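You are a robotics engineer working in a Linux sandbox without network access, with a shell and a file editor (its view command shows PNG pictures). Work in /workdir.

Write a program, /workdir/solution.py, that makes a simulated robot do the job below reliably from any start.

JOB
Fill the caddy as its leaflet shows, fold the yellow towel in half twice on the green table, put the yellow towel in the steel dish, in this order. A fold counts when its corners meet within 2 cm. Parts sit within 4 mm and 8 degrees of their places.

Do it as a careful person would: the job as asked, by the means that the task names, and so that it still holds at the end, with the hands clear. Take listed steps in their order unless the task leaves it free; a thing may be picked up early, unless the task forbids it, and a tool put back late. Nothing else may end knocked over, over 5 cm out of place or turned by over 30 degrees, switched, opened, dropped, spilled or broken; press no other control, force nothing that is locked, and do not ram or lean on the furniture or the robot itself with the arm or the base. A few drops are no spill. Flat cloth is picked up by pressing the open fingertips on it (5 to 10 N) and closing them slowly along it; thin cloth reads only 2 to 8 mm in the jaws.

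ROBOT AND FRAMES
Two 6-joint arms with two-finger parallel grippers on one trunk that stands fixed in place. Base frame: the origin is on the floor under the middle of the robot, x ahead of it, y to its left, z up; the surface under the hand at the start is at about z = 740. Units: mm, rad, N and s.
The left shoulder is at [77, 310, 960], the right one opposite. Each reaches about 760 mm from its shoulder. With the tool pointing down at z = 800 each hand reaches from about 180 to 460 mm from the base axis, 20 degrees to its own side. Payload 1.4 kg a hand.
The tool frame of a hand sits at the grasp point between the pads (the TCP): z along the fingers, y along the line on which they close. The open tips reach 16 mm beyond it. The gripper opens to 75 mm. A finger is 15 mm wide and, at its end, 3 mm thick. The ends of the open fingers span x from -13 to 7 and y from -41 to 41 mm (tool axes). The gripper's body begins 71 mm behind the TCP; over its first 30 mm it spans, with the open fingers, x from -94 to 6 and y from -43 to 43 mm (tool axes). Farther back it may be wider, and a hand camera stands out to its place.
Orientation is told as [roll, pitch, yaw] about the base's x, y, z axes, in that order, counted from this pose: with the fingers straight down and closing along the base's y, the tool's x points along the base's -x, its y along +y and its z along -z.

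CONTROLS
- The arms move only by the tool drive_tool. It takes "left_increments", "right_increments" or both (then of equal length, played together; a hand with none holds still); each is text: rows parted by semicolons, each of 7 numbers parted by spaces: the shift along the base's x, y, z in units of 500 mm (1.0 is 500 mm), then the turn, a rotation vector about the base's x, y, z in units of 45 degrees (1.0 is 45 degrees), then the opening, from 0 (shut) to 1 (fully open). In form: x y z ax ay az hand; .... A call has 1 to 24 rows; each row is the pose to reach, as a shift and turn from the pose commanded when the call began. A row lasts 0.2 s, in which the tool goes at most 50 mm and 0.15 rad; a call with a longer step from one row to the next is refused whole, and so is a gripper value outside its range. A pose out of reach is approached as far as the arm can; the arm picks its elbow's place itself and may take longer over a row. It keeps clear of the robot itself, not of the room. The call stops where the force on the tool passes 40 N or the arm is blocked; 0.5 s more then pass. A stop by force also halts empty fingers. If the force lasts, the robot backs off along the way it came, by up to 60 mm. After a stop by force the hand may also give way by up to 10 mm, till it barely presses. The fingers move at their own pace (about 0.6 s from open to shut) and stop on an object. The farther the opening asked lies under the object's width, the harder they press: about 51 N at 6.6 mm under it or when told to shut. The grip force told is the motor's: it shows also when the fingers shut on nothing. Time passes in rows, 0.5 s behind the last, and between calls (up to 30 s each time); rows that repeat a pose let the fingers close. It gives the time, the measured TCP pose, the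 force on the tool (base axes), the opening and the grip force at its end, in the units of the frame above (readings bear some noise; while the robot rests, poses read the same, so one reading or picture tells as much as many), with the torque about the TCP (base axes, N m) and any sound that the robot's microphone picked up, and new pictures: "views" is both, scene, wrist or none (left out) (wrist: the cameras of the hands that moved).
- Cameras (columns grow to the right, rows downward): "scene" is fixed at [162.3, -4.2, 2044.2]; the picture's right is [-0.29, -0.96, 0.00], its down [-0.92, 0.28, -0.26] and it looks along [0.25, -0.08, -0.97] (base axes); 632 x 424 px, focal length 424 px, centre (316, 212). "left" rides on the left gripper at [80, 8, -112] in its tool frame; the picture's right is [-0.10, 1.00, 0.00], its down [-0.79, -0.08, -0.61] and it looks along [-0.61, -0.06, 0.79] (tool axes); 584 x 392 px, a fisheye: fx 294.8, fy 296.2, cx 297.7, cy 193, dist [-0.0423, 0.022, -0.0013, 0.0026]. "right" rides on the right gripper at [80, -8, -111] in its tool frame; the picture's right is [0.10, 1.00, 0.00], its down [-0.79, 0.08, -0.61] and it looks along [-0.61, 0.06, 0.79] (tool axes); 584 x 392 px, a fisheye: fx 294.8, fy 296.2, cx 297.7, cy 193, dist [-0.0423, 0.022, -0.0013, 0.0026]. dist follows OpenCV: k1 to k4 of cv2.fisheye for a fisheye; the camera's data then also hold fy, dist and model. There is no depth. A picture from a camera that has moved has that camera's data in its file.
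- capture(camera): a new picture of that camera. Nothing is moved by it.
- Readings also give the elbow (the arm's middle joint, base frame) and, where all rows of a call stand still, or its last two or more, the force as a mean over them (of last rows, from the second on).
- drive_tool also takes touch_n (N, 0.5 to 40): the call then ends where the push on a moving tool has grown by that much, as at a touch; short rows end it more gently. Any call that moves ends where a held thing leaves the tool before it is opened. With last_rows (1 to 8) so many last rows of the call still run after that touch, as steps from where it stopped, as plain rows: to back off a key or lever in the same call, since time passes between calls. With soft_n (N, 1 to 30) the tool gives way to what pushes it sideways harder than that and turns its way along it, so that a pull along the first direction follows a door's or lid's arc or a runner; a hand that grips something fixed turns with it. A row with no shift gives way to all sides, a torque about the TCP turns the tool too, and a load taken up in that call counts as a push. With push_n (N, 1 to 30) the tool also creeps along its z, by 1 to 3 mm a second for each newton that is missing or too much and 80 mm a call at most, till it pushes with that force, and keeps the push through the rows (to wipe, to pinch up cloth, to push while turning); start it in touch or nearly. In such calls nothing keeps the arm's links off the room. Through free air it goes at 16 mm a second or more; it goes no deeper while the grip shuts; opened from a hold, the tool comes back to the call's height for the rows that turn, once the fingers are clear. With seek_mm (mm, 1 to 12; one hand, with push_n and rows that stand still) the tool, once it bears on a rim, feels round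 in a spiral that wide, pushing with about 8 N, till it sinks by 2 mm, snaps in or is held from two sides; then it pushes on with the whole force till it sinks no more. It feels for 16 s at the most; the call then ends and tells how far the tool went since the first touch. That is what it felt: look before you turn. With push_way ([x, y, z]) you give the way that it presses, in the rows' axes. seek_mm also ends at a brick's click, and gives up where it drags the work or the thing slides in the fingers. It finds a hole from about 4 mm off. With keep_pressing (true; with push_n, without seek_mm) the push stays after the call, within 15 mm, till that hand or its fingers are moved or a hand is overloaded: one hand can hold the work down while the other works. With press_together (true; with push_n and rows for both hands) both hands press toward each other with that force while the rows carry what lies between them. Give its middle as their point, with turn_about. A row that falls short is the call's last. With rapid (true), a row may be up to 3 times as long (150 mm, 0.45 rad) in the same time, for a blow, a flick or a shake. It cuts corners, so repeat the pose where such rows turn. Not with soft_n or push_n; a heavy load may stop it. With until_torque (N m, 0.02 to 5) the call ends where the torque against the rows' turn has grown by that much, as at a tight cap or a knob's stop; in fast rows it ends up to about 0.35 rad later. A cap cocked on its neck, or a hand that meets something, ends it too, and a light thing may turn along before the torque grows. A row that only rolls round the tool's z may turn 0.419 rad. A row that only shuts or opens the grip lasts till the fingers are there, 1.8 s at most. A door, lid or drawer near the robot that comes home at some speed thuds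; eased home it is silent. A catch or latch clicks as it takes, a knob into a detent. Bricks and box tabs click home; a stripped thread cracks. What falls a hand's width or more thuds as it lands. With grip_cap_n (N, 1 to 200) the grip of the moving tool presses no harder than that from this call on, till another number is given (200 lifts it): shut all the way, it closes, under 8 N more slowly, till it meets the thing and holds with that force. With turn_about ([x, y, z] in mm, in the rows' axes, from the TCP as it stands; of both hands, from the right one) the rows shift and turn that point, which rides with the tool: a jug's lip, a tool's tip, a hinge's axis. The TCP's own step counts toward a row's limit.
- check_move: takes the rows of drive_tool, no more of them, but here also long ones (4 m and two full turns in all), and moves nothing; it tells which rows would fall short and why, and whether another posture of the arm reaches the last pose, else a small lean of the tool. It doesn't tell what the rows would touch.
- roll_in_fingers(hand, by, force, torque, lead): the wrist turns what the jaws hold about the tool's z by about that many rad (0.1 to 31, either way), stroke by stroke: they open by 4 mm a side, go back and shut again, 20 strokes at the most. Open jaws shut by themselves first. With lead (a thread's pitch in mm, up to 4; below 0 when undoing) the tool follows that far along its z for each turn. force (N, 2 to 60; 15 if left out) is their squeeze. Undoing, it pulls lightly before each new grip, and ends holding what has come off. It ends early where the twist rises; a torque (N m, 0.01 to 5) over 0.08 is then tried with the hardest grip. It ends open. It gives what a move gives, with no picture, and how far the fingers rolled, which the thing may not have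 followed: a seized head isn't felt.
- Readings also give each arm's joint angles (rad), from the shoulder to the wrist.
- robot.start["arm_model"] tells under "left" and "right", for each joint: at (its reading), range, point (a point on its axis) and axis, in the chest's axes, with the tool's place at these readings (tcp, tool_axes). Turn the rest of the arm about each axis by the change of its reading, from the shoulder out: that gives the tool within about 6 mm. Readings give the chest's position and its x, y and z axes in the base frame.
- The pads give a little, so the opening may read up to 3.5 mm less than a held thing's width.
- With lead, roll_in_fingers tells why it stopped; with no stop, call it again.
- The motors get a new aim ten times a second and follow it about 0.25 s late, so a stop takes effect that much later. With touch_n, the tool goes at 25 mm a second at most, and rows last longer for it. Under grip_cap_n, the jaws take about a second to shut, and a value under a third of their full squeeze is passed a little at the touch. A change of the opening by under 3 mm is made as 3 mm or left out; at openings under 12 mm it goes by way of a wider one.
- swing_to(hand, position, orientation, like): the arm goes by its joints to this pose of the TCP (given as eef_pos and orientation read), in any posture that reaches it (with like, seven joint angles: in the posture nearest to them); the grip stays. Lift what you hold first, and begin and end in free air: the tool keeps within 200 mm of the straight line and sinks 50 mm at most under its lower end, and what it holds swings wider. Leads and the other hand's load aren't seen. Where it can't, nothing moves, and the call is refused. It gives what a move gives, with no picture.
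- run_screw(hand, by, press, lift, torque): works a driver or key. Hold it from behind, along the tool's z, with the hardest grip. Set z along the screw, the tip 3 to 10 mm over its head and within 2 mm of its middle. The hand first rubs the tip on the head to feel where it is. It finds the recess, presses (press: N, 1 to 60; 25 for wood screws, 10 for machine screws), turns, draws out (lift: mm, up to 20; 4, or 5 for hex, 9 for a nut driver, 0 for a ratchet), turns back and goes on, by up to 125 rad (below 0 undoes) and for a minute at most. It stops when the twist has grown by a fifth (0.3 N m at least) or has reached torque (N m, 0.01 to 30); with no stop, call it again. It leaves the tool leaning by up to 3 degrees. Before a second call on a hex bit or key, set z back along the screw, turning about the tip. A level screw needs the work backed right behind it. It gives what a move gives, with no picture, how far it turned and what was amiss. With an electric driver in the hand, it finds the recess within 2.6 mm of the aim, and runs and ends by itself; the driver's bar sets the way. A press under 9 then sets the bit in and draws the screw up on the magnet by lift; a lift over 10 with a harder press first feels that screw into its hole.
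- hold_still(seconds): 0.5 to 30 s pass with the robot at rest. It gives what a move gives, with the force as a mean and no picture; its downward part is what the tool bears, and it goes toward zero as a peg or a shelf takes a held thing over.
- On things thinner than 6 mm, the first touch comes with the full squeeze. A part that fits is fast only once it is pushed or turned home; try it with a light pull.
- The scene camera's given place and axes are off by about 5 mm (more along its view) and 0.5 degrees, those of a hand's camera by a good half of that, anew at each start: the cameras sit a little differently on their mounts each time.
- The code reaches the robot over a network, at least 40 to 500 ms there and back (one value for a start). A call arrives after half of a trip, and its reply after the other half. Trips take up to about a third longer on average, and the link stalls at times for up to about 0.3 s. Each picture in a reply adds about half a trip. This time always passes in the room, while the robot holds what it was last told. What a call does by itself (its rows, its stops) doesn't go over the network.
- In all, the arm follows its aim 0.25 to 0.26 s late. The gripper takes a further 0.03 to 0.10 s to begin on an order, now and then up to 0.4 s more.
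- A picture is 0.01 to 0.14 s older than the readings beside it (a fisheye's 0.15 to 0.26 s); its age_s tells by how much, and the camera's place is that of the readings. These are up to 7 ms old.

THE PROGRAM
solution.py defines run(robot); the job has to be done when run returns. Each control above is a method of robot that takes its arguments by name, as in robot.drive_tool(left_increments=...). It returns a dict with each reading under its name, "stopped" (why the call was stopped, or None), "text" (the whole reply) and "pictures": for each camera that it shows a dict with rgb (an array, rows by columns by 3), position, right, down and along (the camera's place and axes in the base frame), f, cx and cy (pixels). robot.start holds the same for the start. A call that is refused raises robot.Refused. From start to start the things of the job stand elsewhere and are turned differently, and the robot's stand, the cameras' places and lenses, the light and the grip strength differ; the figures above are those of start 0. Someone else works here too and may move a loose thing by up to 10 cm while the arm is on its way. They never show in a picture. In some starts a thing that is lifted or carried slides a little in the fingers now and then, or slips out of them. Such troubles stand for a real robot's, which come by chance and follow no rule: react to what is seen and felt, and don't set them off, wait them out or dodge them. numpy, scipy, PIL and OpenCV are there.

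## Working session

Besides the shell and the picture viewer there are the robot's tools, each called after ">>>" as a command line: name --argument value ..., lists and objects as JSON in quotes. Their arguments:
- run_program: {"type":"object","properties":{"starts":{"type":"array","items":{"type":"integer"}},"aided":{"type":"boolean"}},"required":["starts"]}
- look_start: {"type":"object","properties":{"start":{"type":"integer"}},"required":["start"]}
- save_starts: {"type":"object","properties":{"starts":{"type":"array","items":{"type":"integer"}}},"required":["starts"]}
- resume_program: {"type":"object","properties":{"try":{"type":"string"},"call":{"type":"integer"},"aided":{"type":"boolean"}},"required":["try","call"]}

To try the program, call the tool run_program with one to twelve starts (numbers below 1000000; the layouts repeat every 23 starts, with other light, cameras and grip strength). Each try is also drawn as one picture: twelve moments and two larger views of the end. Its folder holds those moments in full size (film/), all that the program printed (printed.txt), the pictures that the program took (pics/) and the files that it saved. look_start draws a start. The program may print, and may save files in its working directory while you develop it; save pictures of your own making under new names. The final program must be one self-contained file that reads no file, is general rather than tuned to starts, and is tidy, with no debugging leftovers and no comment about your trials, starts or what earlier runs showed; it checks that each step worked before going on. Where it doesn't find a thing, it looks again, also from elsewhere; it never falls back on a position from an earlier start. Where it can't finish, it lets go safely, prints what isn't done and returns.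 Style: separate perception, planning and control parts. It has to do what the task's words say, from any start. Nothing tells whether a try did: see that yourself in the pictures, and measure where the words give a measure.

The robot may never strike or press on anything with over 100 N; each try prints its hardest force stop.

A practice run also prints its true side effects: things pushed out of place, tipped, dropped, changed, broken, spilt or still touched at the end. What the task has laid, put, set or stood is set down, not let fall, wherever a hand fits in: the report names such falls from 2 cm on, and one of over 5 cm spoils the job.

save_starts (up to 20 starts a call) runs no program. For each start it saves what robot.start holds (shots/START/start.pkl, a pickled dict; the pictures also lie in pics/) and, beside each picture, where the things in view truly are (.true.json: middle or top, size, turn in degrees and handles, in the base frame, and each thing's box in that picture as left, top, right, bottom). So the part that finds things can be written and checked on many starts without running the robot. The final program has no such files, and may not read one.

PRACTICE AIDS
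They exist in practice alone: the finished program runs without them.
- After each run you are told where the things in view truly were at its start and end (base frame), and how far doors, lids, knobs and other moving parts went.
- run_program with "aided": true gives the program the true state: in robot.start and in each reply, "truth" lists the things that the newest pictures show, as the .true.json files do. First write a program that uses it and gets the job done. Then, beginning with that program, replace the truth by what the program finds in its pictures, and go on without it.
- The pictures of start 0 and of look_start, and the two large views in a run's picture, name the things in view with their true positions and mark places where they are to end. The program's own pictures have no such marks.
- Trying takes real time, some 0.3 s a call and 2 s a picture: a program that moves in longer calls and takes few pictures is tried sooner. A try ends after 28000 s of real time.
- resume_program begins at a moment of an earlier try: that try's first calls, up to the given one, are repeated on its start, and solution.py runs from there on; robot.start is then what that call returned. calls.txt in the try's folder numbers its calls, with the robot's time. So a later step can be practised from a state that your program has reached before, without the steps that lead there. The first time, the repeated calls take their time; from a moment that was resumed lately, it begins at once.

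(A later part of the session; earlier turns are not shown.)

```bash
cd /workdir; cat src/h_caddy.py
```

```text
from g_moves import *  # build: drop

# ======================================================================================
# Control: filling the caddy
# ======================================================================================
HOVER = 12.0


def rocked(hand, pivot, heights, angles):
    """Poses that lift the hand by these heights while it rocks round a point by these angles.

    The rocking keeps every joint sliding, so that friction does not hold the hand off its line.
    """
    about = Pose(pivot, np.eye(3))
    return [Pose(pivot + height * UP, rot(angle * heading(1.3 * k))) @ about.inverse() @ hand
            for k, (height, angle) in enumerate(zip(heights, angles))]


class CaddyWork:
    """Puts the parts into the caddy one by one, watching each from the pick to its seat."""

    def __init__(self, operator):
        self.operator, self.rig, self.scene, self.space = operator, operator.rig, operator.scene, operator.space
        self.planner = TransferPlanner(self.space)

    def foot(self, side):
        return (self.rig.hand(side) @ self.operator.loads[side].grip).p

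    def holds(self, side, name):
        return abs(self.rig.arms[side].width - grip_width(name) + 2.0) < (9.0 if name == "brush" else 5.0)

    def locate(self, name, surveys):
        """Look for a part that is not where it was: round its last place first, then all over the table."""
        scene, last = self.scene, self.scene.things.get(name)
        if last is not None:
            points = last.pose.p + Grid((-90.0, -90.0), (90.0, 90.0), 90.0).points(0.0).reshape(-1, 3)
            views = []
            for side in sorted(SIDES, key=lambda side: np.linalg.norm(self.rig.kinematics[side].base - last.pose.p)):
                try:
                    self.operator.park(other(side))
                    views.append(self.operator.view(side, points, (260.0, 330.0)))
                except Trouble:
                    continue
                if scene.find_part(name, views, scene.free_feet(views, last.pose.p, 170.0)):
                    return
        for _ in range(surveys):
            self.operator.survey()
            if name not in scene.lost:
                return

    def pick(self, side, name, stop):
        rig, scene, planned = self.rig, self.scene, self.scene.things[name]
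        self.operator.park(other(side))
        self.operator.go(side, stop.above, stop.opening)
        view = self.operator.look(side)
        part, share = fit_part([view], scene.things[name], on_level(4.0, 1.0, 0.005), scene.hidden(name, "towel"))
        note('sight', name, share, part.pose.p, planned.pose.p, view.shows_caddy)
        if share < 0.4:
            scene.lost.add(name)
            raise Trouble(f"the {name} is not where it was")
        scene.things[name] = part
        above, goal = (view.slack @ pose.shifted(part.pose.p - planned.pose.p) for pose in (stop.above, stop.pose))
        if np.linalg.norm(part.pose.p - planned.pose.p) > 8.0 or scene.lost or self.space.clearance(
                side, view.slack.inverse() @ goal, stop.opening, ignore=(name, "towel", "bowl", "arm")) < 0.5:
            raise Trouble(f"things have been moved near the {name}")
        if np.linalg.norm((above.p - rig.hand(side).p)[:2]) > 3.0:
            rig.move(side, above)
        steps = straight(above, goal, 14.0)
        rig.play(side, steps[:-1] + rocked(goal, goal.p, np.linspace(4.0, 0.0, 7), np.linspace(0.03, 0.0, 7)))
        miss = goal.twist_to(rig.hand(side))[:3]
        if np.linalg.norm(miss) > 5.0:
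            scene.lost.add(name)
            raise Trouble(f"the fingers have not got round the {name}")
        rig.drive({}, {side: [grip_width(name) + 3.0, grip_width(name) - 3.0, 0.0, 0.0]})
        note('gripped', name, rig.arms[side].width, miss)
        if not self.holds(side, name):
            rig.grip({side: stop.opening}, 2)
            scene.lost.add(name)
            raise Trouble(f"the fingers have missed the {name}")
        grip = rig.hand(side).inverse() @ view.slack @ scene.things.pop(name).pose
        self.operator.loads[side] = Load(name, grip.shifted((0.0, -grip.to_world(GRIPS[name][1] * UP)[1], 0.0)))
        self.measure_grip(side, self.operator.look(side), 0.3)

    def measure_grip(self, side, view, slide=0.6):
        """Measure how the part sits in the fingers, in which it may have slid."""
        load = self.operator.loads[side]
        part = load.solid(view.tool)
        lever = np.eye(6)
        lever[:3, 3:] = -skew(part.pose.p - view.tool.to_world((0.0, 0.0, 8.0)))
        axes = np.kron(np.eye(2), np.column_stack([np.cross(view.tool.R[:, 1], UP), view.tool.R[:, 1], UP]))
        fits = []
        for scale, handicap in ((1.0, 0.0), (3.0, 0.06), (8.0, 0.1)):
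            spread = np.diag(np.square([1.2 * scale, 0.8, slide * scale, 0.008, 0.018 * scale, 1e-4]))
            fitted, share = fit_part([view], part, lever @ axes @ spread @ axes.T @ lever.T, hidden_by([]),
                                     (3.0 * scale, 1.5 * scale + 2.0, 3.0, 2.0))
            note('  grip', scale, share, axes.T @ part.pose.twist_to(fitted.pose) * [1, 1, 1, 57, 57, 57], view.shows_caddy)
            fits.append((share - handicap, fitted))
            if share > 0.8 and scale == 1.0:
                break
        share, fitted = max(fits, key=lambda fit: fit[0])
        if share > 0.3:
            load.grip = view.tool.inverse() @ fitted.pose

    def upright(self, side, foot):
        """The hand's pose, turned as it is now, that holds its part upright with the foot at this point."""
        grip = self.operator.loads[side].grip
        part = self.rig.hand(side) @ grip
        return Pose(foot, rot(np.cross(part.R[:, 2], UP)) @ part.R) @ grip.inverse()

    def check_load(self, side):
        """Make sure that the part is still in the fingers."""
        load = self.operator.loads[side]
        if not self.holds(side, load.name):
            self.scene.things[load.name] = Solid.standing(load.shape, self.foot(side))
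            self.scene.lost.add(load.name)
            self.operator.loads[side] = None
            raise Trouble(f"the {load.name} has slipped out of the fingers")

    def enter(self, side, name, mouth, depth, offset):
        """Lower the part by sight through the mouth of its seat and `depth` farther; tells whether it went in."""
        rig = self.rig
        view = self.operator.look(side, expect_caddy=True)
        self.check_load(side)
        self.measure_grip(side, view)
        middle = view.slack.to_world(at_height(self.scene.seat(name).p, mouth)) + offset
        note('hover', name, self.foot(side) - middle, view.shows_caddy)
        if view.shows_caddy is False:
            self.scene.lost.add("caddy")
        if view.shows_caddy is False or np.linalg.norm((self.foot(side) - middle)[:2]) > 14.0:
            raise Trouble(f"the {name} is not over its seat")
        goal = self.upright(side, middle)
        heights = [HOVER - 2.0, 7.0, *np.linspace(5.0, -3.0, 14), -4.5, -6.0, -min(depth, 7.0) - 1.0]
        rig.play(side, rocked(goal, middle, heights, [0.02, *np.linspace(0.045, 0.0, 16), 0.0, 0.0]))
        self.scene.calibration.loosen_caddy(1.0)
        sunk = middle[2] - self.foot(side)[2]
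        note('enter', name, self.foot(side) - middle, rig.arms[side].force)
        if depth > 7.0 and sunk > 3.0:
            heights = np.linspace(-8.0, -depth - (name != "soap"), 4 + int(depth / 8))
            rig.play(side, rocked(goal, middle, [*heights, heights[-1]], np.linspace(0.02, 0.0, len(heights) + 1)))
            sunk = middle[2] - self.foot(side)[2]
            note('down', name, self.foot(side) - middle, rig.arms[side].force)
        if sunk > depth - (2.5 if depth < 7.0 else 5.0):
            return True
        rig.play(side, rocked(goal, middle, np.linspace(-sunk, HOVER, 7), np.linspace(0.02, 0.0, 7)))
        return False

    def release(self, side, stop, place):
        """Open the fingers with the arm at ease, go up, and see that the part is at its place."""
        rig, scene, name = self.rig, self.scene, self.operator.loads[side].name
        hand = rig.hand(side)
        rig.play(side, [hand] * 3, [stop.opening])
        if stop.shortfall:
            # The soap has left the fingers; narrowed, they cannot take the bowl along from within.
            rig.grip({side: stop.opening - 12.0}, 2)
        self.operator.loads[side] = None
        scene.things[name] = Solid(SHAPES[name], place)
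        above = hand.shifted(stop.above.p - stop.pose.p)
        rig.play(side, straight(hand, above, 12.0) + [above])
        return self.operator.look(side)

    def check_seat(self, name, view):
        """Whether the view shows the part in its seat; if not, the scene takes it as loose."""
        scene, seated = self.scene, Solid(SHAPES[name], self.scene.seat(name))
        if name == "soap" and scene.shows_soap_in_bowl(view):
            return True
        hidden = scene.hidden(name, "towel", *(("bowl",) if name == "lid" else ()))
        tight = fit_part([view], seated, on_level(1.0, 1.0, 0.02), hidden, (4.0, 2.5, 2.0))
        loose = fit_part([view], seated, on_level(5.0, 8.0, 0.1), hidden, (16.0, 8.0, 4.0, 2.5, 2.0))
        part, share = loose if loose[1] > tight[1] + 0.15 else tight
        middles = [solid.pose.to_world(solid.shape.height / 2 * UP) for solid in (part, seated)]
        note('seated', name, tight[1], loose[1], middles[0] - middles[1], tilt_of(part.pose) * 57, view.shows_caddy)
        if share > 0.35 and np.linalg.norm(middles[0] - middles[1]) < 3.5 and tilt_of(part.pose) < 0.1:
            return True
        del scene.seated[name]
        scene.things[name] = part
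        if share <= 0.35:
            scene.lost.add(name)
        return False

    def put(self, side, name):
        scene, load = self.scene, self.operator.loads[side]
        stop = self.planner.place(side, name, load.grip)
        if stop is None:
            self.set_down(side, name)
            raise Trouble(f"the {name} has to be taken anew")
        seat = scene.seat(name).p[2] + stop.shortfall
        mouth = CADDY_TOP if SEATS[name][0] == name else scene.seat("bowl").p[2] + SHAPES["bowl"].height
        lift = 25.0 if self.foot(side)[2] < CADDY_TOP + 5.0 else 0.0
        note('place', name, stop.shortfall, stop.opening, stop.merit)
        try:
            self.operator.go(side, stop.pose.shifted((mouth + HOVER - seat) * UP), lift=lift)
        finally:
            self.check_load(side)
        offsets = [np.zeros(3)] * 2 + [1.8 * heading(k * math.pi / 2) for k in (0, 2, 1, 3)]
        if not any(self.enter(side, name, mouth, mouth - seat, offset) for offset in offsets):
            self.set_down(side, name)
            raise Trouble(f"the {name} does not go into its seat")
        scene.seated[name] = seat_in_caddy(name)
        if not self.check_seat(name, self.release(side, stop, scene.seat(name))):
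            raise Trouble(f"the {name} does not sit in its seat")

    def set_down(self, side, name):
        """Stand the part on a free spot of the table."""
        load = self.operator.loads[side]
        stop = self.planner.set_down(side, name, load.grip)
        if stop is None:
            raise Trouble(f"there is no place for the {name}")
        self.operator.go(side, stop.pose.shifted(HOVER * UP), lift=20.0 if self.foot(side)[2] < CADDY_TOP else 0.0)
        self.check_load(side)
        view = self.operator.look(side)
        self.measure_grip(side, view)
        spot = view.slack.to_world((stop.pose @ load.grip).p)
        spot[2] = view.slack.to_world(at_height(spot, TABLE_Z))[2]
        goal = self.upright(side, spot)
        self.rig.play(side, rocked(goal, spot, np.linspace(HOVER - 3.0, -2.0, 8), np.linspace(0.02, 0.0, 8)))
        self.release(side, stop, Pose(at_height(self.foot(side), TABLE_Z), np.eye(3)))

    def pull_caddy(self, side, hand, shift):
        """Take the empty caddy by the wall at its end and slide it along the table."""
        rig, calibration = self.rig, self.scene.calibration
        planned = calibration.caddy
        self.operator.park(other(side))
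        self.operator.go(side, hand.shifted(30.0 * UP), 42.0)
        view = self.operator.look(side, expect_caddy=True)
        hand = view.slack @ calibration.caddy @ planned.inverse() @ hand
        if np.linalg.norm((hand.p - rig.hand(side).p)[:2]) > 12.0:
            raise Trouble("the caddy has been moved")
        rig.play(side, rocked(hand, hand.p, np.linspace(26.0, 0.0, 9), np.linspace(0.03, 0.0, 9)))
        rig.grip({side: 0.0}, 4)
        start = rig.hand(side).p
        note('pull', shift, rig.arms[side].width, hand.twist_to(rig.hand(side))[:3])
        if 14.0 < rig.arms[side].width < 27.0:
            rig.move(side, hand.shifted(shift + 1.5 * UP), step=6.0, rest=2)
            calibration.state[calibration.CADDY][:2] += (rig.hand(side).p - start)[:2]
        calibration.loosen_caddy(6.0)
        rig.play(side, [rig.hand(side)] * 3, [42.0])
        self.operator.rise(side, 50.0)
        self.operator.look(side, expect_caddy=True)
        note('pulled', calibration.state[calibration.CADDY])

    def make_room(self):
        """Slide the caddy out from under the robot's plate, if its holes lie too near that."""
        for _ in range(3):
            pull = self.planner.caddy_pull()
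            if pull is None:
                return
            try:
                self.pull_caddy(*pull)
            except Trouble as trouble:
                print(f"Trying again: {trouble}.")

    def push_caddy(self, side, first, last):
        """Slide the filled caddy along the table with the open fingers, and find it at its new place."""
        rig, calibration = self.rig, self.scene.calibration
        planned = calibration.caddy
        self.operator.park(other(side))
        self.operator.go(side, first.shifted(50.0 * UP), FULL_OPENING, ignore=("towel",))
        view = self.operator.look(side, expect_caddy=True)
        note('push', side, first.p, last.p, view.shows_caddy, calibration.caddy.p - planned.p)
        if np.linalg.norm(calibration.caddy.p - planned.p) > 8.0:
            raise Trouble("the caddy has been moved")
        rig.move(side, first, step=15.0)
        way = unit(last.p - first.p)
        rig.move(side, first.shifted(16.0 * way), step=6.0, rest=0)
        rig.move(side, last, step=11.0)
        rig.settle({side: last}, 4.0, 2)
        hand = rig.hand(side)
        moved = hand @ first.shifted(12.0 * way).inverse() @ planned
        calibration.state[calibration.CADDY] = (*moved.p[:2], bearing(moved.R[:, 0]))
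        calibration.loosen_caddy(8.0)
        self.scene.follow_caddy()
        back = hand.shifted(-14.0 * way)
        rig.move(side, back, back.shifted(50.0 * UP), step=12.0)
        self.scene.lost.add("caddy")
        self.find_lost()
        note('pushed', moved.p, calibration.state[calibration.CADDY])

    def slide_to(self, y):
        """Slide the filled caddy sideways till its middle is at this y; tells whether it got there."""
        for _ in range(5):
            if abs(self.scene.calibration.caddy.p[1] - y) < 15.0:
                return True
            push = self.planner.caddy_push(y)
            if push is None:
                break
            try:
                self.push_caddy(*push)
            except Trouble as trouble:
                print(f"Trying again: {trouble}.")
        return False

    def find_lost(self, wanted=None):
        """Look for the things that have gone from their places, and for the wanted part hardest."""
        if "caddy" in self.scene.lost:
            self.scene.lost.discard("caddy")
            side = next((side for side in SIDES if self.operator.loads[side]), "left")
            points = self.scene.calibration.caddy.to_world([(x, y, 0.0) for x in (-130, 0, 130) for y in (-80, 80)])
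            self.operator.park(other(side))
            self.operator.view(side, points, (300.0, 350.0), expect_caddy=True)
        if any(self.operator.loads.values()):
            return
        if wanted is not None and wanted not in self.scene.things:
            self.scene.lost.add(wanted)
        for name in sorted(self.scene.lost):
            if name in self.scene.lost:
                self.locate(name, 2 if name == wanted else 1)
        missing, self.scene.lost = self.scene.lost, set()
        if wanted in missing:
            raise Trouble(f"the {wanted} cannot be found")

    def install(self, name):
        """Bring the part into its seat; tells whether that worked."""
        failed = []
        for _ in range(7):
            side = next((side for side in SIDES if self.operator.loads[side]), None)
            try:
                self.find_lost(name)
                if side is None:
                    transfer = self.planner.transfer(name, failed)
                    if transfer is None:
                        self.scene.lost.add(name)
                        raise Trouble(f"no hand can take the {name}")
                    side = transfer.side
                    note('==', name, side, round(math.degrees(math.acos(-transfer.pick.pose.R[2, 2]))), self.rig.reply['t'])
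                    self.pick(side, name, transfer.pick)
                self.put(side, name)
                return True
            except Trouble as trouble:
                note('TROUBLE', trouble)
                print(f"Trying again: {trouble}.")
                if side is not None:
                    failed.append(side)
                    self.operator.rise(side, 40.0)
        return False

    def fill(self):
        self.make_room()
        return all(self.install(name) for name in SEATS)
```

```bash
cd /workdir; cat src/e_transfer.py; sed -n 1,140p src/c_things.py
```

```text
from e_space import *  # build: drop

# ======================================================================================
# Planning: taking a part from one place to another
# ======================================================================================
# Heights above a part's foot: of the fingertips, and of the middle of the stretch that the pads hold.
GRIPS = {"bowl": (25.0, 34.0), "soap": (15.0, 21.0), "lid": (12.5, 19.5), "wax": (34.0, 44.0),
         "oil": (27.0, 37.0), "talc": (45.0, 57.0), "flask": (38.0, 50.0), "brush": (64.0, 77.0)}
HOLES_BEYOND = 240.0
TILTS = (-0.15, 0.0, 0.12, 0.25, 0.4, 0.55, 0.7, 0.85)
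TURNS = np.radians([0, 15, -15, 30, -30, 45, -45, 60, -60, 75, -75, 90, -90, 105, -105])


def grip_width(name):
    return 2 * SHAPES[name].radius_at(GRIPS[name][1])


def grip_pose(name, foot, yaw, tilt):
    """The hand that holds the upright part with its foot at this point."""
    tips, middle = GRIPS[name]
    hand = tip_pose(np.asarray(foot) + tips * UP, hand_axes(yaw, tilt))
    z = np.arange(FINGER_TIP, -15.0, -0.5)
    pad = hand.to_world(np.stack([np.maximum((6.5 + finger_far_edge(z)) / 2, -5.0), 0 * z, z], axis=1))
    centre = pad[np.argmin(np.abs(pad[:, 2] - foot[2] - middle))]
    return hand.shifted(at_height(foot - centre, 0.0))


class Stop:
    """Where a hand takes or leaves a part: its pose, the pose above it, its opening, and how good that is."""

    def __init__(self, pose, above, opening, merit):
        self.pose, self.above, self.opening, self.merit = pose, above, opening, merit
        self.shortfall = 0.0


class Transfer:
    def __init__(self, side, pick, merit):
        self.side, self.pick, self.merit = side, pick, merit


def best_of(choices):
    return max(filter(None, choices), key=lambda choice: choice.merit, default=None)


class TransferPlanner:
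    """Chooses the hand, its tilt and its turns at both ends so that the part stays upright and nothing is touched."""

    def __init__(self, space):
        self.space, self.scene = space, space.scene

    def stop(self, side, name, pose, plays, ignore=(), least=3.0):
        """The stop at this pose, with the fingers clear of the part by the widest of the plays that fits; or None."""
        space, kinematics = self.space, self.space.kinematics[side]
        above = pose.shifted((SHAPES[name].height - GRIPS[name][0] + 18.0) * UP)
        if not space.reaches(side, pose, 0.12) or not space.reaches(side, above, 0.06):
            return None
        ease = 5.0 * min(kinematics.margin(above), 0.4) - 1.2 * abs(kinematics.inverse(pose)[0][5])
        for play in plays:
            opening = min(FULL_OPENING, grip_width(name) + 2 * play)
            room = min(space.clearance(side, place, opening, ignore=(name, "arm", "towel", *ignore))
                       for place in (pose, pose.toward(above, 0.5), above))
            if room >= least + 0.5 * (play - plays[-1]):
                towel = self.scene.things.get("towel")
                soft = 0.0 if towel is None else min(0.0, towel.gap(space.balls(side, pose, opening)))
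                eye = (pose @ space.calibration.mounts[side]).p + 25.0 * UP
                below = at_height(pose.p, CADDY_TOP) + np.outer(np.arange(0.0, -41.0, -10.0), (1.0, 0.0, 0.0))
                blind = PLATE.hides(eye, below).mean()
                return Stop(pose, above, opening, min(room, 10.0) + play + 0.2 * soft + ease - 5.0 * blind)
        return None

    def pick(self, side, name, tilt):
        """The best stop at the part, which stands upright or nearly so."""
        part = self.scene.things[name].pose
        yaws = self.space.kinematics[side].azimuth(part.p) + TURNS
        lean = Pose(part.p, rot(np.cross(UP, part.R[:, 2])))
        ignore = ("bowl",) if name in ("soap", "lid") and part.p[2] > TABLE_Z + 5.0 else ()
        return best_of(self.stop(side, name, lean @ grip_pose(name, np.zeros(3), yaw, tilt), (8.0, 5.0), ignore)
                       for yaw in yaws)

    def upright_poses(self, side, foot, grip):
        """Hand poses all round that hold the part, gripped at `grip` in the tool frame, upright on this point."""
        hand = Pose(foot, np.eye(3)) @ grip.inverse()
        first = self.space.kinematics[side].azimuth(foot) - bearing(np.cross(hand.R[:, 1], UP))
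        return [Pose(foot, rot_z(first + turn)) @ grip.inverse() for turn in TURNS]

    def place(self, side, name, grip):
        """The best stop that leaves the part in its seat, or as little short of it as the fingers can go."""
        seat = self.scene.seat(name).p
        if name != "soap":
            ignore = ("caddy", "bowl") if name == "lid" else ("caddy",)
            return best_of(self.stop(side, name, pose, (6.0, 3.5), ignore) for pose in self.upright_poses(side, seat, grip))
        for shortfall in np.arange(0.0, 24.1, 3.0):
            stop = best_of(self.stop(side, name, pose, (1.5,), least=1.0)
                           for pose in self.upright_poses(side, seat + shortfall * UP, grip)[::2])
            if stop is not None:
                stop.shortfall, stop.merit = shortfall, stop.merit - 0.5 * shortfall - 8.0 * (shortfall > 16.0)
                return stop
        return None

    def free_spots(self, name):
        """Places on the table where the part could stand clear of the other things, the handiest first."""
        spots = Grid((260.0, -350.0), (500.0, 450.0), 30.0).points(TABLE_Z).reshape(-1, 3)
        room = np.min([thing.distance(spots + 8.0 * UP) for key, thing in self.scene.things.items() if key != name]
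                      + [self.scene.calibration.inside_table(spots) - 30.0], axis=0) - SHAPES[name].radius
        handy = np.minimum(room, 60.0) - 0.15 * np.linalg.norm((spots - (350.0, 100.0, 0.0))[:, :2], axis=1)
        return [spots[k] for k in np.argsort(-handy) if room[k] > 20.0]

    def set_down(self, side, name, grip):
        """The best stop that leaves the part upright on a free spot of the table."""
        for spot in self.free_spots(name)[:12]:
            stop = best_of(self.stop(side, name, pose, (6.0,)) for pose in self.upright_poses(side, spot, grip))
            if stop is not None:
                return stop
        return None

    def caddy_pull(self):
        """The hand, its pose on the wall at the bowl's hole, and the shift that gets the holes clear of the plate.

        None if they are clear as it is.
        """
        space, caddy = self.space, self.scene.calibration.caddy
        need = HOLES_BEYOND - min(self.scene.seat(name).p[0] for name in CADDY_HOLES)
        if need < 10.0:
            return None
        x, y, radius = CADDY_HOLES["bowl"]
        wall = caddy.to_world(((x - radius - CADDY_HALF[0]) / 2, y, -11.0))
        hand = tip_pose(wall, hand_axes(bearing(caddy.R[:, 1] * np.sign(caddy.R[0, 1])), -0.1))
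        rim = np.column_stack([caddy.to_world(caddy_outline(()).points) - 15.0 * UP, np.ones(len(caddy_outline(()).points))])
        parts = [thing for name, thing in self.scene.things.items() if name not in ("caddy", "towel")]
        pulls = []
        for side, ahead, across in itertools.product(SIDES, np.arange(need, 9.0, -9.0), (0.0, 15.0, -15.0, 30.0, -30.0)):
            shift = np.array([ahead, across, 0.0])
            if all(space.reaches(side, hand.shifted(step)) for step in (shift, 40.0 * UP)):
                room = min(thing.gap(rim + (*shift, 0.0)) for thing in parts)
                room = min(room, space.clearance(side, hand.shifted(shift), 40.0, ignore=("caddy", "towel", "arm")) + 8.0)
                merit = min(room, 20.0) + 0.6 * ahead - 0.1 * abs(across) + 5.0 * min(space.kinematics[side].margin(hand), 0.5)
                pulls += [(merit, side, hand, shift)] if room > 10.0 else []
        return max(pulls, key=lambda pull: pull[0])[1:] if pulls else None

    def caddy_push(self, y):
        """The hand that slides the filled caddy farthest toward this y, with its first and last pose; or None.

        The open fingers push on an end of the caddy, with their straight edges or, tilted, with their sloping ones.
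        """
        space, caddy = self.space, self.scene.calibration.caddy
        need = y - caddy.p[1]
        way = caddy.R[:, 0] * np.sign(caddy.R[1, 0] * need)
        face = at_height(caddy.p - way * CADDY_HALF[0], TABLE_Z + 11.0)
        square = rot_z(math.atan(way[0] / way[1]))
        pushes = []
        for side, (sign, tilt), off in itertools.product(SIDES, ((-1, 0.0), (-1, -0.15), (1, 0.6), (1, 0.75)), (0.0, 12.0)):
            touch = tip_pose(face - 7.0 * way + (off, 0.0, 0.0), hand_axes(bearing(sign * way), tilt))
            first = touch.shifted(-12.0 * way)
            room = min(space.clearance(side, pose, FULL_OPENING, ignore=("caddy", "towel", "arm"))
                       for pose in (touch, first.shifted(50.0 * UP), first))
            if room < 3.0 or not all(space.reaches(side, first.shifted(rise * UP), 0.1) for rise in (0.0, 50.0)):
                continue
            for share in (1.0, 0.8, 0.6, 0.4, 0.2):
                last = Pose(caddy.p + (0.0, share * need, 0.0), square) @ touch.shifted(-caddy.p)
                if all(space.reaches(side, pose, 0.1) and space.clearance(
                        side, pose, FULL_OPENING, ignore=(*SEATS, "caddy", "towel", "arm")) > 3.0
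                       for pose in straight(touch, last) + [last.shifted(50.0 * UP - 12.0 * way)]):
                    pushes.append((10.0 * share - abs(tilt) + 0.02 * min(room, 15.0) - 0.01 * off, side, first, last))
                    break
        return max(pushes, key=lambda push: push[0])[1:] if pushes else None

    def transfer(self, name, shunned=()):
        """The best way to take the part so that it can be put in its seat, or else be set down somewhere handier."""
        picks = [(side, tilt, self.pick(side, name, tilt)) for side, tilt in itertools.product(SIDES, TILTS)]
        for finish in (self.place, self.set_down):
            transfers = []
            for side, tilt, pick in picks:
                end = pick and finish(side, name, pick.pose.inverse() @ self.scene.things[name].pose)
                if end:
                    merit = pick.merit + end.merit - 6.0 * abs(tilt - 0.1) - 6.0 * shunned.count(side)
                    transfers.append(Transfer(side, pick, merit))
            if transfers:
                return best_of(transfers)
        return None
from b_calib import *  # build: drop

# ======================================================================================
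# Perception: solid things on the table
# ======================================================================================
# Each colour as mean and spread of log(red/green), log(blue/green) and log(green).
COLOURS = {
    "table": ((-0.21, -0.14, 4.92), (0.05, 0.04, 0.2)),
    "mirror": ((-0.2, -0.18, 4.5), (0.1, 0.08, 0.3)),
    "steel": ((0.0, -0.03, 5.0), (0.06, 0.07, 0.35)),
    "inside": ((0.02, -0.06, 4.6), (0.06, 0.06, 0.3)),
    "white": ((-0.02, 0.01, 5.3), (0.06, 0.06, 0.25)),
    "mint": ((-0.08, -0.08, 5.1), (0.05, 0.05, 0.25)),
    "cream": ((0.05, -0.16, 5.0), (0.06, 0.07, 0.28)),
    "paper": ((0.05, -0.08, 5.15), (0.06, 0.06, 0.25)),
    "pink": ((0.23, 0.0, 5.2), (0.06, 0.06, 0.35)),
    "teal": ((-0.68, -0.08, 4.3), (0.22, 0.07, 0.25)),
    "blue": ((-0.27, 0.52, 4.05), (0.14, 0.24, 0.3)),
    "yellow": ((0.16, -0.62, 5.15), (0.06, 0.15, 0.25)),
    "green": ((-0.55, -0.32, 4.65), (0.14, 0.1, 0.25)),
    "amber": ((0.48, -0.42, 4.3), (0.18, 0.2, 0.27)),
    "brown": ((0.37, -0.38, 4.5), (0.09, 0.12, 0.33)),
    "tan": ((0.17, -0.3, 4.82), (0.06, 0.07, 0.25)),
    "black": ((-0.07, -0.02, 3.95), (0.1, 0.1, 0.35)),
}
COLOUR_NAMES = list(COLOURS)
COLOUR_MEANS, COLOUR_SPREADS = np.array(list(COLOURS.values())).transpose(1, 0, 2)
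TABLE_COLOUR, MIRROR_COLOUR, NOTHING = 0, 1, -1


def tones(rgb):
    logs = np.log(rgb + 10.0)
    return np.stack([logs[..., 0] - logs[..., 1], logs[..., 2] - logs[..., 1], logs[..., 1]], axis=-1)


def likeness(rgb, colour):
    """How well pixels suit a colour (an index, or an array of them): from 0 to 1."""
    return (1.0 + np.sum(((tones(rgb) - COLOUR_MEANS[colour]) / COLOUR_SPREADS[colour]) ** 2, axis=-1) / 8.0) ** -3


def is_towel(rgb):
    r, g, b = rgb[..., 0], rgb[..., 1], rgb[..., 2]
    return (g > 1.6 * b) & (g > 0.74 * r) & (g < 1.04 * r) & (r > 25)


def line_of_sight(eye, points):
    """Unit rays from the eye to the points, and their lengths."""
    rays = np.asarray(points, float) - eye
    lengths = np.linalg.norm(rays, axis=-1)
    return rays / lengths[..., None], lengths


class Thing:
    """Something that takes up room: it tells its distance from points, and which points it hides from an eye."""

    def gap(self, balls):
        return np.min(self.distance(balls[:, :3]) - balls[:, 3])


class Block(Thing):
    """A convex solid, given by the normals of its faces and their distances from the pose's origin."""

    def __init__(self, pose, normals, distances):
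        self.pose, self.normals, self.distances = pose, np.array(normals, float), np.array(distances, float)

    @staticmethod
    def box(pose, half):
        return Block(pose, np.vstack([np.eye(3), -np.eye(3)]), np.tile(half, 2))

    def distance(self, points):
        return np.max(self.pose.to_local(points) @ self.normals.T - self.distances, axis=-1)

    def hides(self, eye, points, slack=2.0):
        start = self.normals @ self.pose.to_local(eye) - self.distances - slack
        rise = self.pose.to_local(points) @ self.normals.T - self.distances - slack - start
        share = -start / np.where(np.abs(rise) < 1e-9, 1e-9, rise)
        enter, leave = np.where(rise < 0, share, 0.0).max(axis=-1), np.where(rise < 0, 1.0, share).min(axis=-1)
        return enter < np.minimum(leave, 0.97)


class Shape:
    """A round body, outlined by (radius, height, colour of the stretch that ends there) from its foot up."""

    def __init__(self, *outline):
        self.corners = np.array([corner[:2] for corner in outline], float)
        self.colours = np.array([COLOUR_NAMES.index(corner[2]) for corner in outline[1:]] + [NOTHING])
        self.radius, self.height = self.corners.max(axis=0)
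        self.outside = self.corners[:int(np.argmax(self.corners[:, 1])) + 1]

    def balls(self):
        """Small balls (x, y, z, radius) all over the outside."""
        levels = np.unique(np.round([*np.arange(0.0, self.height, 12.0), *self.outside[:, 1]]))
        rings = [Curve.circle((0.0, 0.0, z), self.radius_at(z + 0.3) - 1.0, int(self.radius / 2) + 4).points for z in levels]
        return np.column_stack([np.vstack(rings), np.full(sum(map(len, rings)), 1.5)])

    def radius_at(self, z):
        return np.interp(z, self.outside[:, 1], self.outside[:, 0])

    def cast(self, eye, rays):
        """How far unit rays from the eye (own frame) go till they meet the body, and the colours that they meet."""
        (r0, z0), (dr, dz) = self.corners[:-1].T, np.diff(self.corners, axis=0).T
        dz = np.where(np.abs(dz) < 0.01, 0.01, dz)
        radius, growth = r0 + dr / dz * (eye[2] - z0), dr / dz * rays[..., 2:]
        a = np.sum(rays[..., :2] ** 2, axis=-1, keepdims=True) - growth ** 2
        b = (rays[..., :2] @ eye[:2])[..., None] - radius * growth
        square = b * b - a * (eye[:2] @ eye[:2] - radius ** 2)
        depths = np.full(square.shape, np.inf)
        for sign in (1.0, -1.0):
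            depth = (sign * np.sqrt(np.maximum(square, 0.0)) - b) / np.where(np.abs(a) < 1e-12, 1e-12, a)
            share = (eye[2] + depth * rays[..., 2:] - z0) / dz
            depths = np.where((square > 0) & (share >= 0) & (share <= 1) & (depth > 0), np.minimum(depth, depths), depths)
        depth = depths.min(axis=-1)
        return depth, self.colours[np.where(np.isfinite(depth), depths.argmin(axis=-1), -1)]

    def curves(self, eye):
        """The rims, and the lines along which the sides turn away from the eye (own frame)."""
        curves = [Curve.circle((0.0, 0.0, z), r, int(2.5 * r) + 8) for r, z in self.corners if r > 0]
        for (r0, z0), (r1, z1) in zip(self.outside[:-1], self.outside[1:]):
            cosine = (r0 + (r1 - r0) * (eye[2] - z0) / max(z1 - z0, 1e-6)) / math.hypot(eye[0], eye[1])
            for sign in (1.0, -1.0) if abs(cosine) < 1 and z1 - z0 > 2.5 else ():
                spoke = heading(bearing(eye) + sign * math.acos(cosine))
                ends = r0 * spoke + z0 * UP, r1 * spoke + z1 * UP
                curves.append(Curve.line(0.9 * ends[0] + 0.1 * ends[1], 0.1 * ends[0] + 0.9 * ends[1], spoke, 2.5))
        return Curve.join(curves)

    @functools.lru_cache(maxsize=None)
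    def spots(self, elevation):
        """Points that a far eye toward +x sees at this elevation, on the body and just beside it, with their colours."""
        back, up = rot((0.0, -elevation, 0.0))[:, [0, 2]].T
        span = 2 * self.radius * math.sin(elevation) + self.height * math.cos(elevation)
        step = math.sqrt(2 * self.radius * span / 55)
        plane = np.mgrid[-14:15, -14:15].transpose(1, 2, 0) * step @ np.array([(0.0, 1.0, 0.0), up])
        eye = self.height / 2 * UP + 350.0 * back
        rays = line_of_sight(eye, plane + self.height / 2 * UP)[0]
        depth, colours = self.cast(eye, rays)
        gap, nearest = ndimage.distance_transform_edt(colours == NOTHING, return_indices=True)
        beside = (gap > 1.1) & (gap < 2.1) & (np.indices(gap.shape).sum(axis=0) % 2 == 0)
        points = eye + rays * depth[tuple(nearest)][..., None]
        return points[gap == 0], colours[gap == 0], points[beside], colours[tuple(nearest)][beside]
```

```bash
cd /workdir; cat w/off2.py; cat w/h1.py w/h2.py w/pics.py w/tops.py; cat runs/019_start44/dbg.txt | tail -60
```

```text
"""offline: survey views -> calibration"""
import sys,pickle,time,json,glob; sys.path.insert(0,'/workdir/src'); sys.path.insert(0,'/workdir/w')
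from c_things import *; import dev; from mont import mont; from truth import NAMES
from off import tool,mkview,nohide
def load_views(run):
    L=dev.load(f'/workdir/runs/{run}/log.pkl'); st=L[0][3]; T={}
    for l in L:
        for t in l[3].get('truth',[]): T.setdefault(t['name'],t)
    K={s:Kinematics(st['arm_model'][s],np.array(st['chest position'])) for s in SIDES}; cal=Calibration(K); V={}; nom={}; w={}
    for s in SIDES:
        v=mkview(st,s); nom[s]=v.tool_read.inverse()@v.camera.pose; cal.mounts[s]=measure_mount([v],nom[s])
    for n,name,kw,r in L:
        for s in SIDES:
            w[s]=r.get(s+'_grip_width',w.get(s))
            if s in r['pictures']:
                p=r['pictures'][s]; read=Camera(p).pose@nom[s].inverse(); v=View(s,p,read,K[s].inverse(read)[0],w[s]); v.mask_hand(cal.mounts[s]); cal.place(v); V[n,s]=v
    return cal,V,T
def orient(cal,views,verbose=False):
    best=max((search_caddy(v,Grid((50,-500),(700,700),4.),np.arange(0,6.28,.1),CADDY_HOLES)+(k,) for k,v in enumerate(views[:4])),key=lambda b:b[0]); cal.set_caddy(best[1])
    f=[cal.absorb(v,CADDY_HOLES,nohide) for v in [views[best[2]]]+views[:best[2]]+views[best[2]+1:]]
    for v in views: cal.place(v)
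    cal.set_table(search_table(views)); t0=cal.state[cal.TABLE].copy()
    g=[cal.absorb(v,CADDY_HOLES,nohide) for v in views]
    g=[cal.absorb(v,CADDY_HOLES,nohide) for v in views]
    if verbose: print(round(best[0],2),f,g,t0*[1,1,57.3])
if __name__=='__main__':
    for d in sorted(glob.glob('/workdir/runs/012_*'))[int(sys.argv[1])::2]:
        run=d.split('/')[-1]; t=time.time(); cal,V,T=load_views(run); orient(cal,list(V.values()),False)
        c=T['wooden caddy']; print(run,'cad err',(cal.state[cal.CADDY]*[1,1,57.3]-[*c['centre'][:2],c['yaw']%360]).round(1),'tab err',(cal.state[cal.TABLE]*[1,1,57.3]-[*T['green table']['top'][:2],0]).round(1),'%.0fs'%(time.time()-t))
        for v in V.values(): v.whole=None
        pickle.dump((cal,V,T),open(f'/workdir/w/v_{run}.pkl','wb'))
import sys,glob,pickle; sys.path.insert(0,'/workdir/src')
from x2 import *
def loadmap(f):
    g,rgb,q,bare,c=pickle.load(open(f,'rb')); M=TowelMap.__new__(TowelMap); M.grid,M.z,M.rgb,M.quality,M.bare,M.eyes=g,CLOTH_Z,rgb,q,bare,[]; M.points=g.points(CLOTH_Z); M._trace(); return M,c
if __name__=='__main__':
  for run in sorted(glob.glob('/workdir/runs/018*')):
    if not os.path.exists(run+'/state_caddy.pkl'): continue
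    op=pickle.load(open(run+'/state_caddy.pkl','rb'))[0]; T=TowelWork(op)
    for f in sorted(glob.glob(run+'/map_*.pkl'))[:5]:
        M,c=loadmap(f)
        for l,r in itertools.permutations([k for k in M.corners() if k.flaw<3],2):
            h=Hem(l,r); span=np.linalg.norm(r.point-l.point); n=(r.index-l.index)%len(M.outline); run_=2.0*n
            ids=[int(np.argmin(np.linalg.norm(c[:,:2]-k.point[:2],axis=1))) if np.linalg.norm(c[:,:2]-k.point[:2],axis=1).min()<16 else -1 for k in (l,r)]
            true=sorted(ids) in ([1,2],[0,3])
            if not(200<span<300 and run_<1.3*span): continue
            pts=M.stretch(l.index,0,run_); dev_=np.abs(np.cross(pts-l.point,h.along)[:,2]).max()
            inw=np.cross(UP,h.along); sh=np.nan_to_num(M.rgb[...,0]); t=M.grid.lookup(sh,np.concatenate([pts[8:-8]+d*inw for d in (8,14,20,26)]))
            out=f'{run[-7:]} {f[-7:-4]} {"TRUE " if true else "false"} {ids} span {span:.0f} run {run_:.0f} dev {dev_:.0f} tone {t.std()/t.mean():.3f} flaws {l.flaw:.1f} {r.flaw:.1f} cos {min(l.ahead@h.along,-r.behind@h.along):.2f}'
            if true and h.along[1]<-.7:
                T.MODE='B'; hands=[T.planner.corner_hand(s,getattr(h,s),*T.grips()[s]) for s in SIDES]
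                out+=f' {l.point[:2]} {r.point[:2]} '+str([x and round(tilt_of(x),2) for x in hands])
                if None not in hands: out+=' gap %.0f'%T.space.gap(*(T.space.balls(s,x,40) for s,x in zip(SIDES,hands)))
            print(out)
import sys,glob; sys.path.insert(0,'/workdir/w'); sys.path.insert(0,'/workdir/src')
from x2 import *; from h1 import loadmap
np.set_printoptions(precision=0,suppress=True)
for r in sorted(glob.glob(f'/workdir/runs/{sys.argv[1]}*')):
    if not os.path.exists(r+'/state_caddy.pkl'): continue
    op=pickle.load(open(r+'/state_caddy.pkl','rb'))[0]; C=ClothPlanner(op.space); site,_=C.site()
    for f in sorted(glob.glob(r+'/map_*.pkl'))[:4]:
        M=loadmap(f); M=M[0] if isinstance(M,tuple) else M; out=[]
        for hem in M.hems():
            if C.hem_pinches(hem): out.append('TAKE'); continue
            d=C.align(hem,site); out.append((hem.left.point[:2],hem.right.point[:2],d and (d.pinch.side[0],d.pinch.corner.point[:2],d.way[-1].p[:2])))
        if not out:
            d=next(filter(None,map(C.stretch,M.corners()[:4])),None); out=['stretch',d and (d.pinch.side[0],d.pinch.corner.point[:2],d.way[-1].p[:2],round(d.cost,1))]
        print(r[-7:],f[-7:-4],*out)
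import sys,glob; sys.path.insert(0,'/workdir/src'); sys.path.insert(0,'/workdir/w')
import dev,cv2; from mont import mont
# usage: pics.py run[,run..] from to [cols] [scale] [cams]
runs=sys.argv[1].split(','); a,b=int(sys.argv[2]),int(sys.argv[3]); cols=int(sys.argv[4]) if len(sys.argv)>4 else 4; sc=float(sys.argv[5]) if len(sys.argv)>5 else .75
cams=sys.argv[6] if len(sys.argv)>6 else 'slr'
ims=[];lab=[]
for run in runs:
  for n,name,kw,r in dev.load(f'/workdir/runs/{run}/log.pkl',False):
    if a<=n<=b:
        for c,p in r['pictures'].items():
            if c[0] in cams: ims.append(cv2.imdecode(p['rgb'],1)[...,::-1].copy()); lab.append(f'{run[-7:]} {n}{c[0]}')
mont(ims,cols,'/workdir/w/a.png',scale=sc,labels=lab); print(len(ims))
import sys,glob; sys.path.insert(0,'/workdir/w'); from mont import mont
import numpy as np
runs=sorted(glob.glob(f'/workdir/runs/{sys.argv[1]}*')); sc=float(sys.argv[2]) if len(sys.argv)>2 else .75
F=[sorted(glob.glob(r+'/top_*.png')) for r in runs]; n=max(map(len,F)); ims=[];lab=[]
for r,f in zip(runs,F):
    ims+=f+[np.zeros((9,9,3),np.uint8)]*(n-len(f)); lab+=[r.split('start')[-1]+' '+x.split('top_')[-1][:-4] for x in f]+['']*(n-len(f))
cols=n*max(1,int(1900/(300*sc*n)))
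mont(ims,cols,'/workdir/w/a.png',scale=sc,labels=lab)
110 enter brush [ 0.7  0.1 -7.6] [0.4 0.3 0.6]
111 down brush [  1.    0.1 -16.4] [0.4 0.9 0. ]
114 seated brush 0.58 0.63 [-0.3 -0.3 -0.6] 0.25 True
116 push left [300.3  12.9 770. ] [279.8 137.  770. ] None [-0.  -0.1  0. ]
124 pushed [281.1 255.3 764.9] [285.8 252.   -1.6]
124 saved caddy
129 hems corners [[495, -80, 743], [361, -169, 752], [439, -304, 743], [578, -139, 745]] open 0.33 top 797.0  
129    [] maxgap 231.0 e10 [-134.  -89.    9.] e23 [-139. -165.   -2.] e03 [-83.  59.  -2.]
129 drag right [ 430.4 -304.7  743. ] 0.88 [ 590.1 -383.4  762.4]
131 sight right (array([-5.1,  0.5, -0. ]), 0.42021381966419297)
138 pinch right 40.0 6.0 tilt 0.0 width 3.5
146 renew right [ 2.2 -0.4 -5.6  0.1 -0.1  0.1]
147 renewed right [ 0.5 -1.  -0.4  0.  -0.1  0.1] None
150 hems corners [[493, -84, 743], [410, -289, 744], [649, -415, 743], [628, -102, 743]] open 0.55 top 786.0  
150    [(array([ 396.2, -286.3]), array([ 641.1, -417.1]), 2.0)] maxgap 366.0 e10 [ -83. -205.    1.] e23 [  21. -313.    0.] e03 [-135.   18.    0.]
150 drag right [ 396.2 -286.3  743. ] 0.45 [375.8   9.8 762. ]
152 sight right (array([1. , 1. , 0.4]), 0.5064601954190611)
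158 pinch right 40.0 6.0 tilt 0.0 width 4.6
166 renew right [ 0.7  1.5 -3.5  0.2 -0.2  0. ]
167 renewed right [ 0.   0.  -0.8  0.1 -0.3  0. ] None
170 hems corners [[539, -38, 743], [382, 46, 746], [328, -220, 743], [654, -114, 743]] open 0.58 top 783.0  
170    [(array([370.6,  52.5]), array([ 317.5, -219.4]), 1.9)] maxgap 343.0 e10 [-157.   84.    3.] e23 [-326. -106.    0.] e03 [-115.   76.    0.]
173 sight left (array([-2.2, -1.9, -0. ]), 1.3165275687644793)
179 pinch left 40.0 6.0 tilt 0.0 width 5.2
182 sight right (array([-5.8,  8.4,  0.1]), 0.43719297944153274)
189 pinch right 40.0 6.0 tilt 11.4 width 2.6
193 hang corners [[305, 65, 748], [295, 53, 1094], [300, -207, 1100], [331, -201, 743]] open 0.11 top 1123.0  
193    hands [ 289.2   34.6 1109.4] [ 287.6 -189.5 1106.2] e10 [-10. -12. 346.] e23 [-31.  -6. 357.]
196 apex corners [[303, 68, 743], [535, 56, 856], [547, -206, 866], [336, -204, 743]] open 0.65 top 879.0  
196    hands [532.6  37.7 868.7] [ 536.3 -188.7  869. ] e10 [232. -12. 113.] e23 [211.  -2. 123.]
199 lower left (array([269.9,  68.1, 742.9]), 1.6569731655054991, array([ 7.4, -6.8, -0. ]))
200 lower right (array([ 289.4, -201.7,  743. ]), 1.1122415843740519, array([ 7.2,  6.9, -0. ]))
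200 near corners [[303, 68, 743], [378, 59, 787], [388, -208, 794], [336, -204, 743]] open 0.51 top 803.0  
200    hands [376.2  38.1 793.1] [ 376.9 -189.6  796.7] e10 [75. -9. 44.] e23 [52. -4. 51.]
202 lower left (array([271.9,  68.4, 743. ]), 1.2157858970091457, array([ 7.4, -6.7, -0. ]))
203 lower right (array([ 290., -202.,  743.]), 1.566034478406179, array([ 7.1,  7. , -0. ]))
211 left corners [[272, 67, 743], [296, 67, 754], [300, -204, 753], [291, -203, 743]] open 0.48 top 763.0  
211    hands [292.   45.  785.6] [ 304.8 -188.2  787.3] e10 [24.  0. 11.] e23 [ 9. -1. 10.]
213 renew right [-0.2 -0.8 -3.   0.2  0.1 -0. ]
214 renewed right [-0.3 -0.6 -0.7  0.3 -0.  -0. ] None
217 f1 corners [[272, 67, 743], [296, 67, 754], [300, -204, 753], [291, -203, 743]] open 0.48 top 763.0  
217    [344.5 -67.5 743. ] 203 292 0 maxgap 272.0 e10 [24.  0. 11.] e23 [ 9. -1. 10.] e03 [-19. 270.   0.]
217 saved f1
225 pinch right 56 11 tilt 0.04 width 8.1
228 hang corners [[268, -197, 749], [308, -213, 767], [307, -259, 997], [297, -305, 956]] open 0.12 top 1014.0  
228    tips [ 329.7 -223.3  992.4] 8.1
231 apex corners [[285, -185, 743], [295, -194, 747], [305, -78, 832], [300, -99, 764]] open 0.31 top 847.0  
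231    tips [326.5 -42.7 824.4] 8.1
234 low corners [[285, -185, 743], [295, -194, 747], [303, -169, 795], [297, -122, 754]] open 0.27 top 810.0  
234    tips [ 329.1 -136.4  786.8] 8.1
234 lower [ -59.9 -117.4   -0.1] -16.43
242 done corners [[284, -184, 743], [294, -192, 743], [346, -164, 773], [294, -140, 754]] open 0.29 top 786.0  
242    tips [ 367.7 -154.6  795.7] 67.6
247 f2 corners [[284, -184, 743], [294, -192, 743], [346, -164, 773], [294, -140, 754]] open 0.29 top 786.0  
247    [ 348.6 -137.7  743. ] 242 172 -4 maxgap 65.0 e10 [10. -8.  0.] e23 [ 52. -24.  19.] e03 [-10. -44. -11.]
247 saved f2
256 pinch right 75 15 tilt 0.03 width 10.1
259 lift corners [[257, -157, 809], [289, -152, 830], [345, -140, 903], [296, -139, 886]] open 0.18 top 918.0  
259    tips [ 336.8 -136.   869.6] 10.1
270 TROUBLE the towel is not where it was
```

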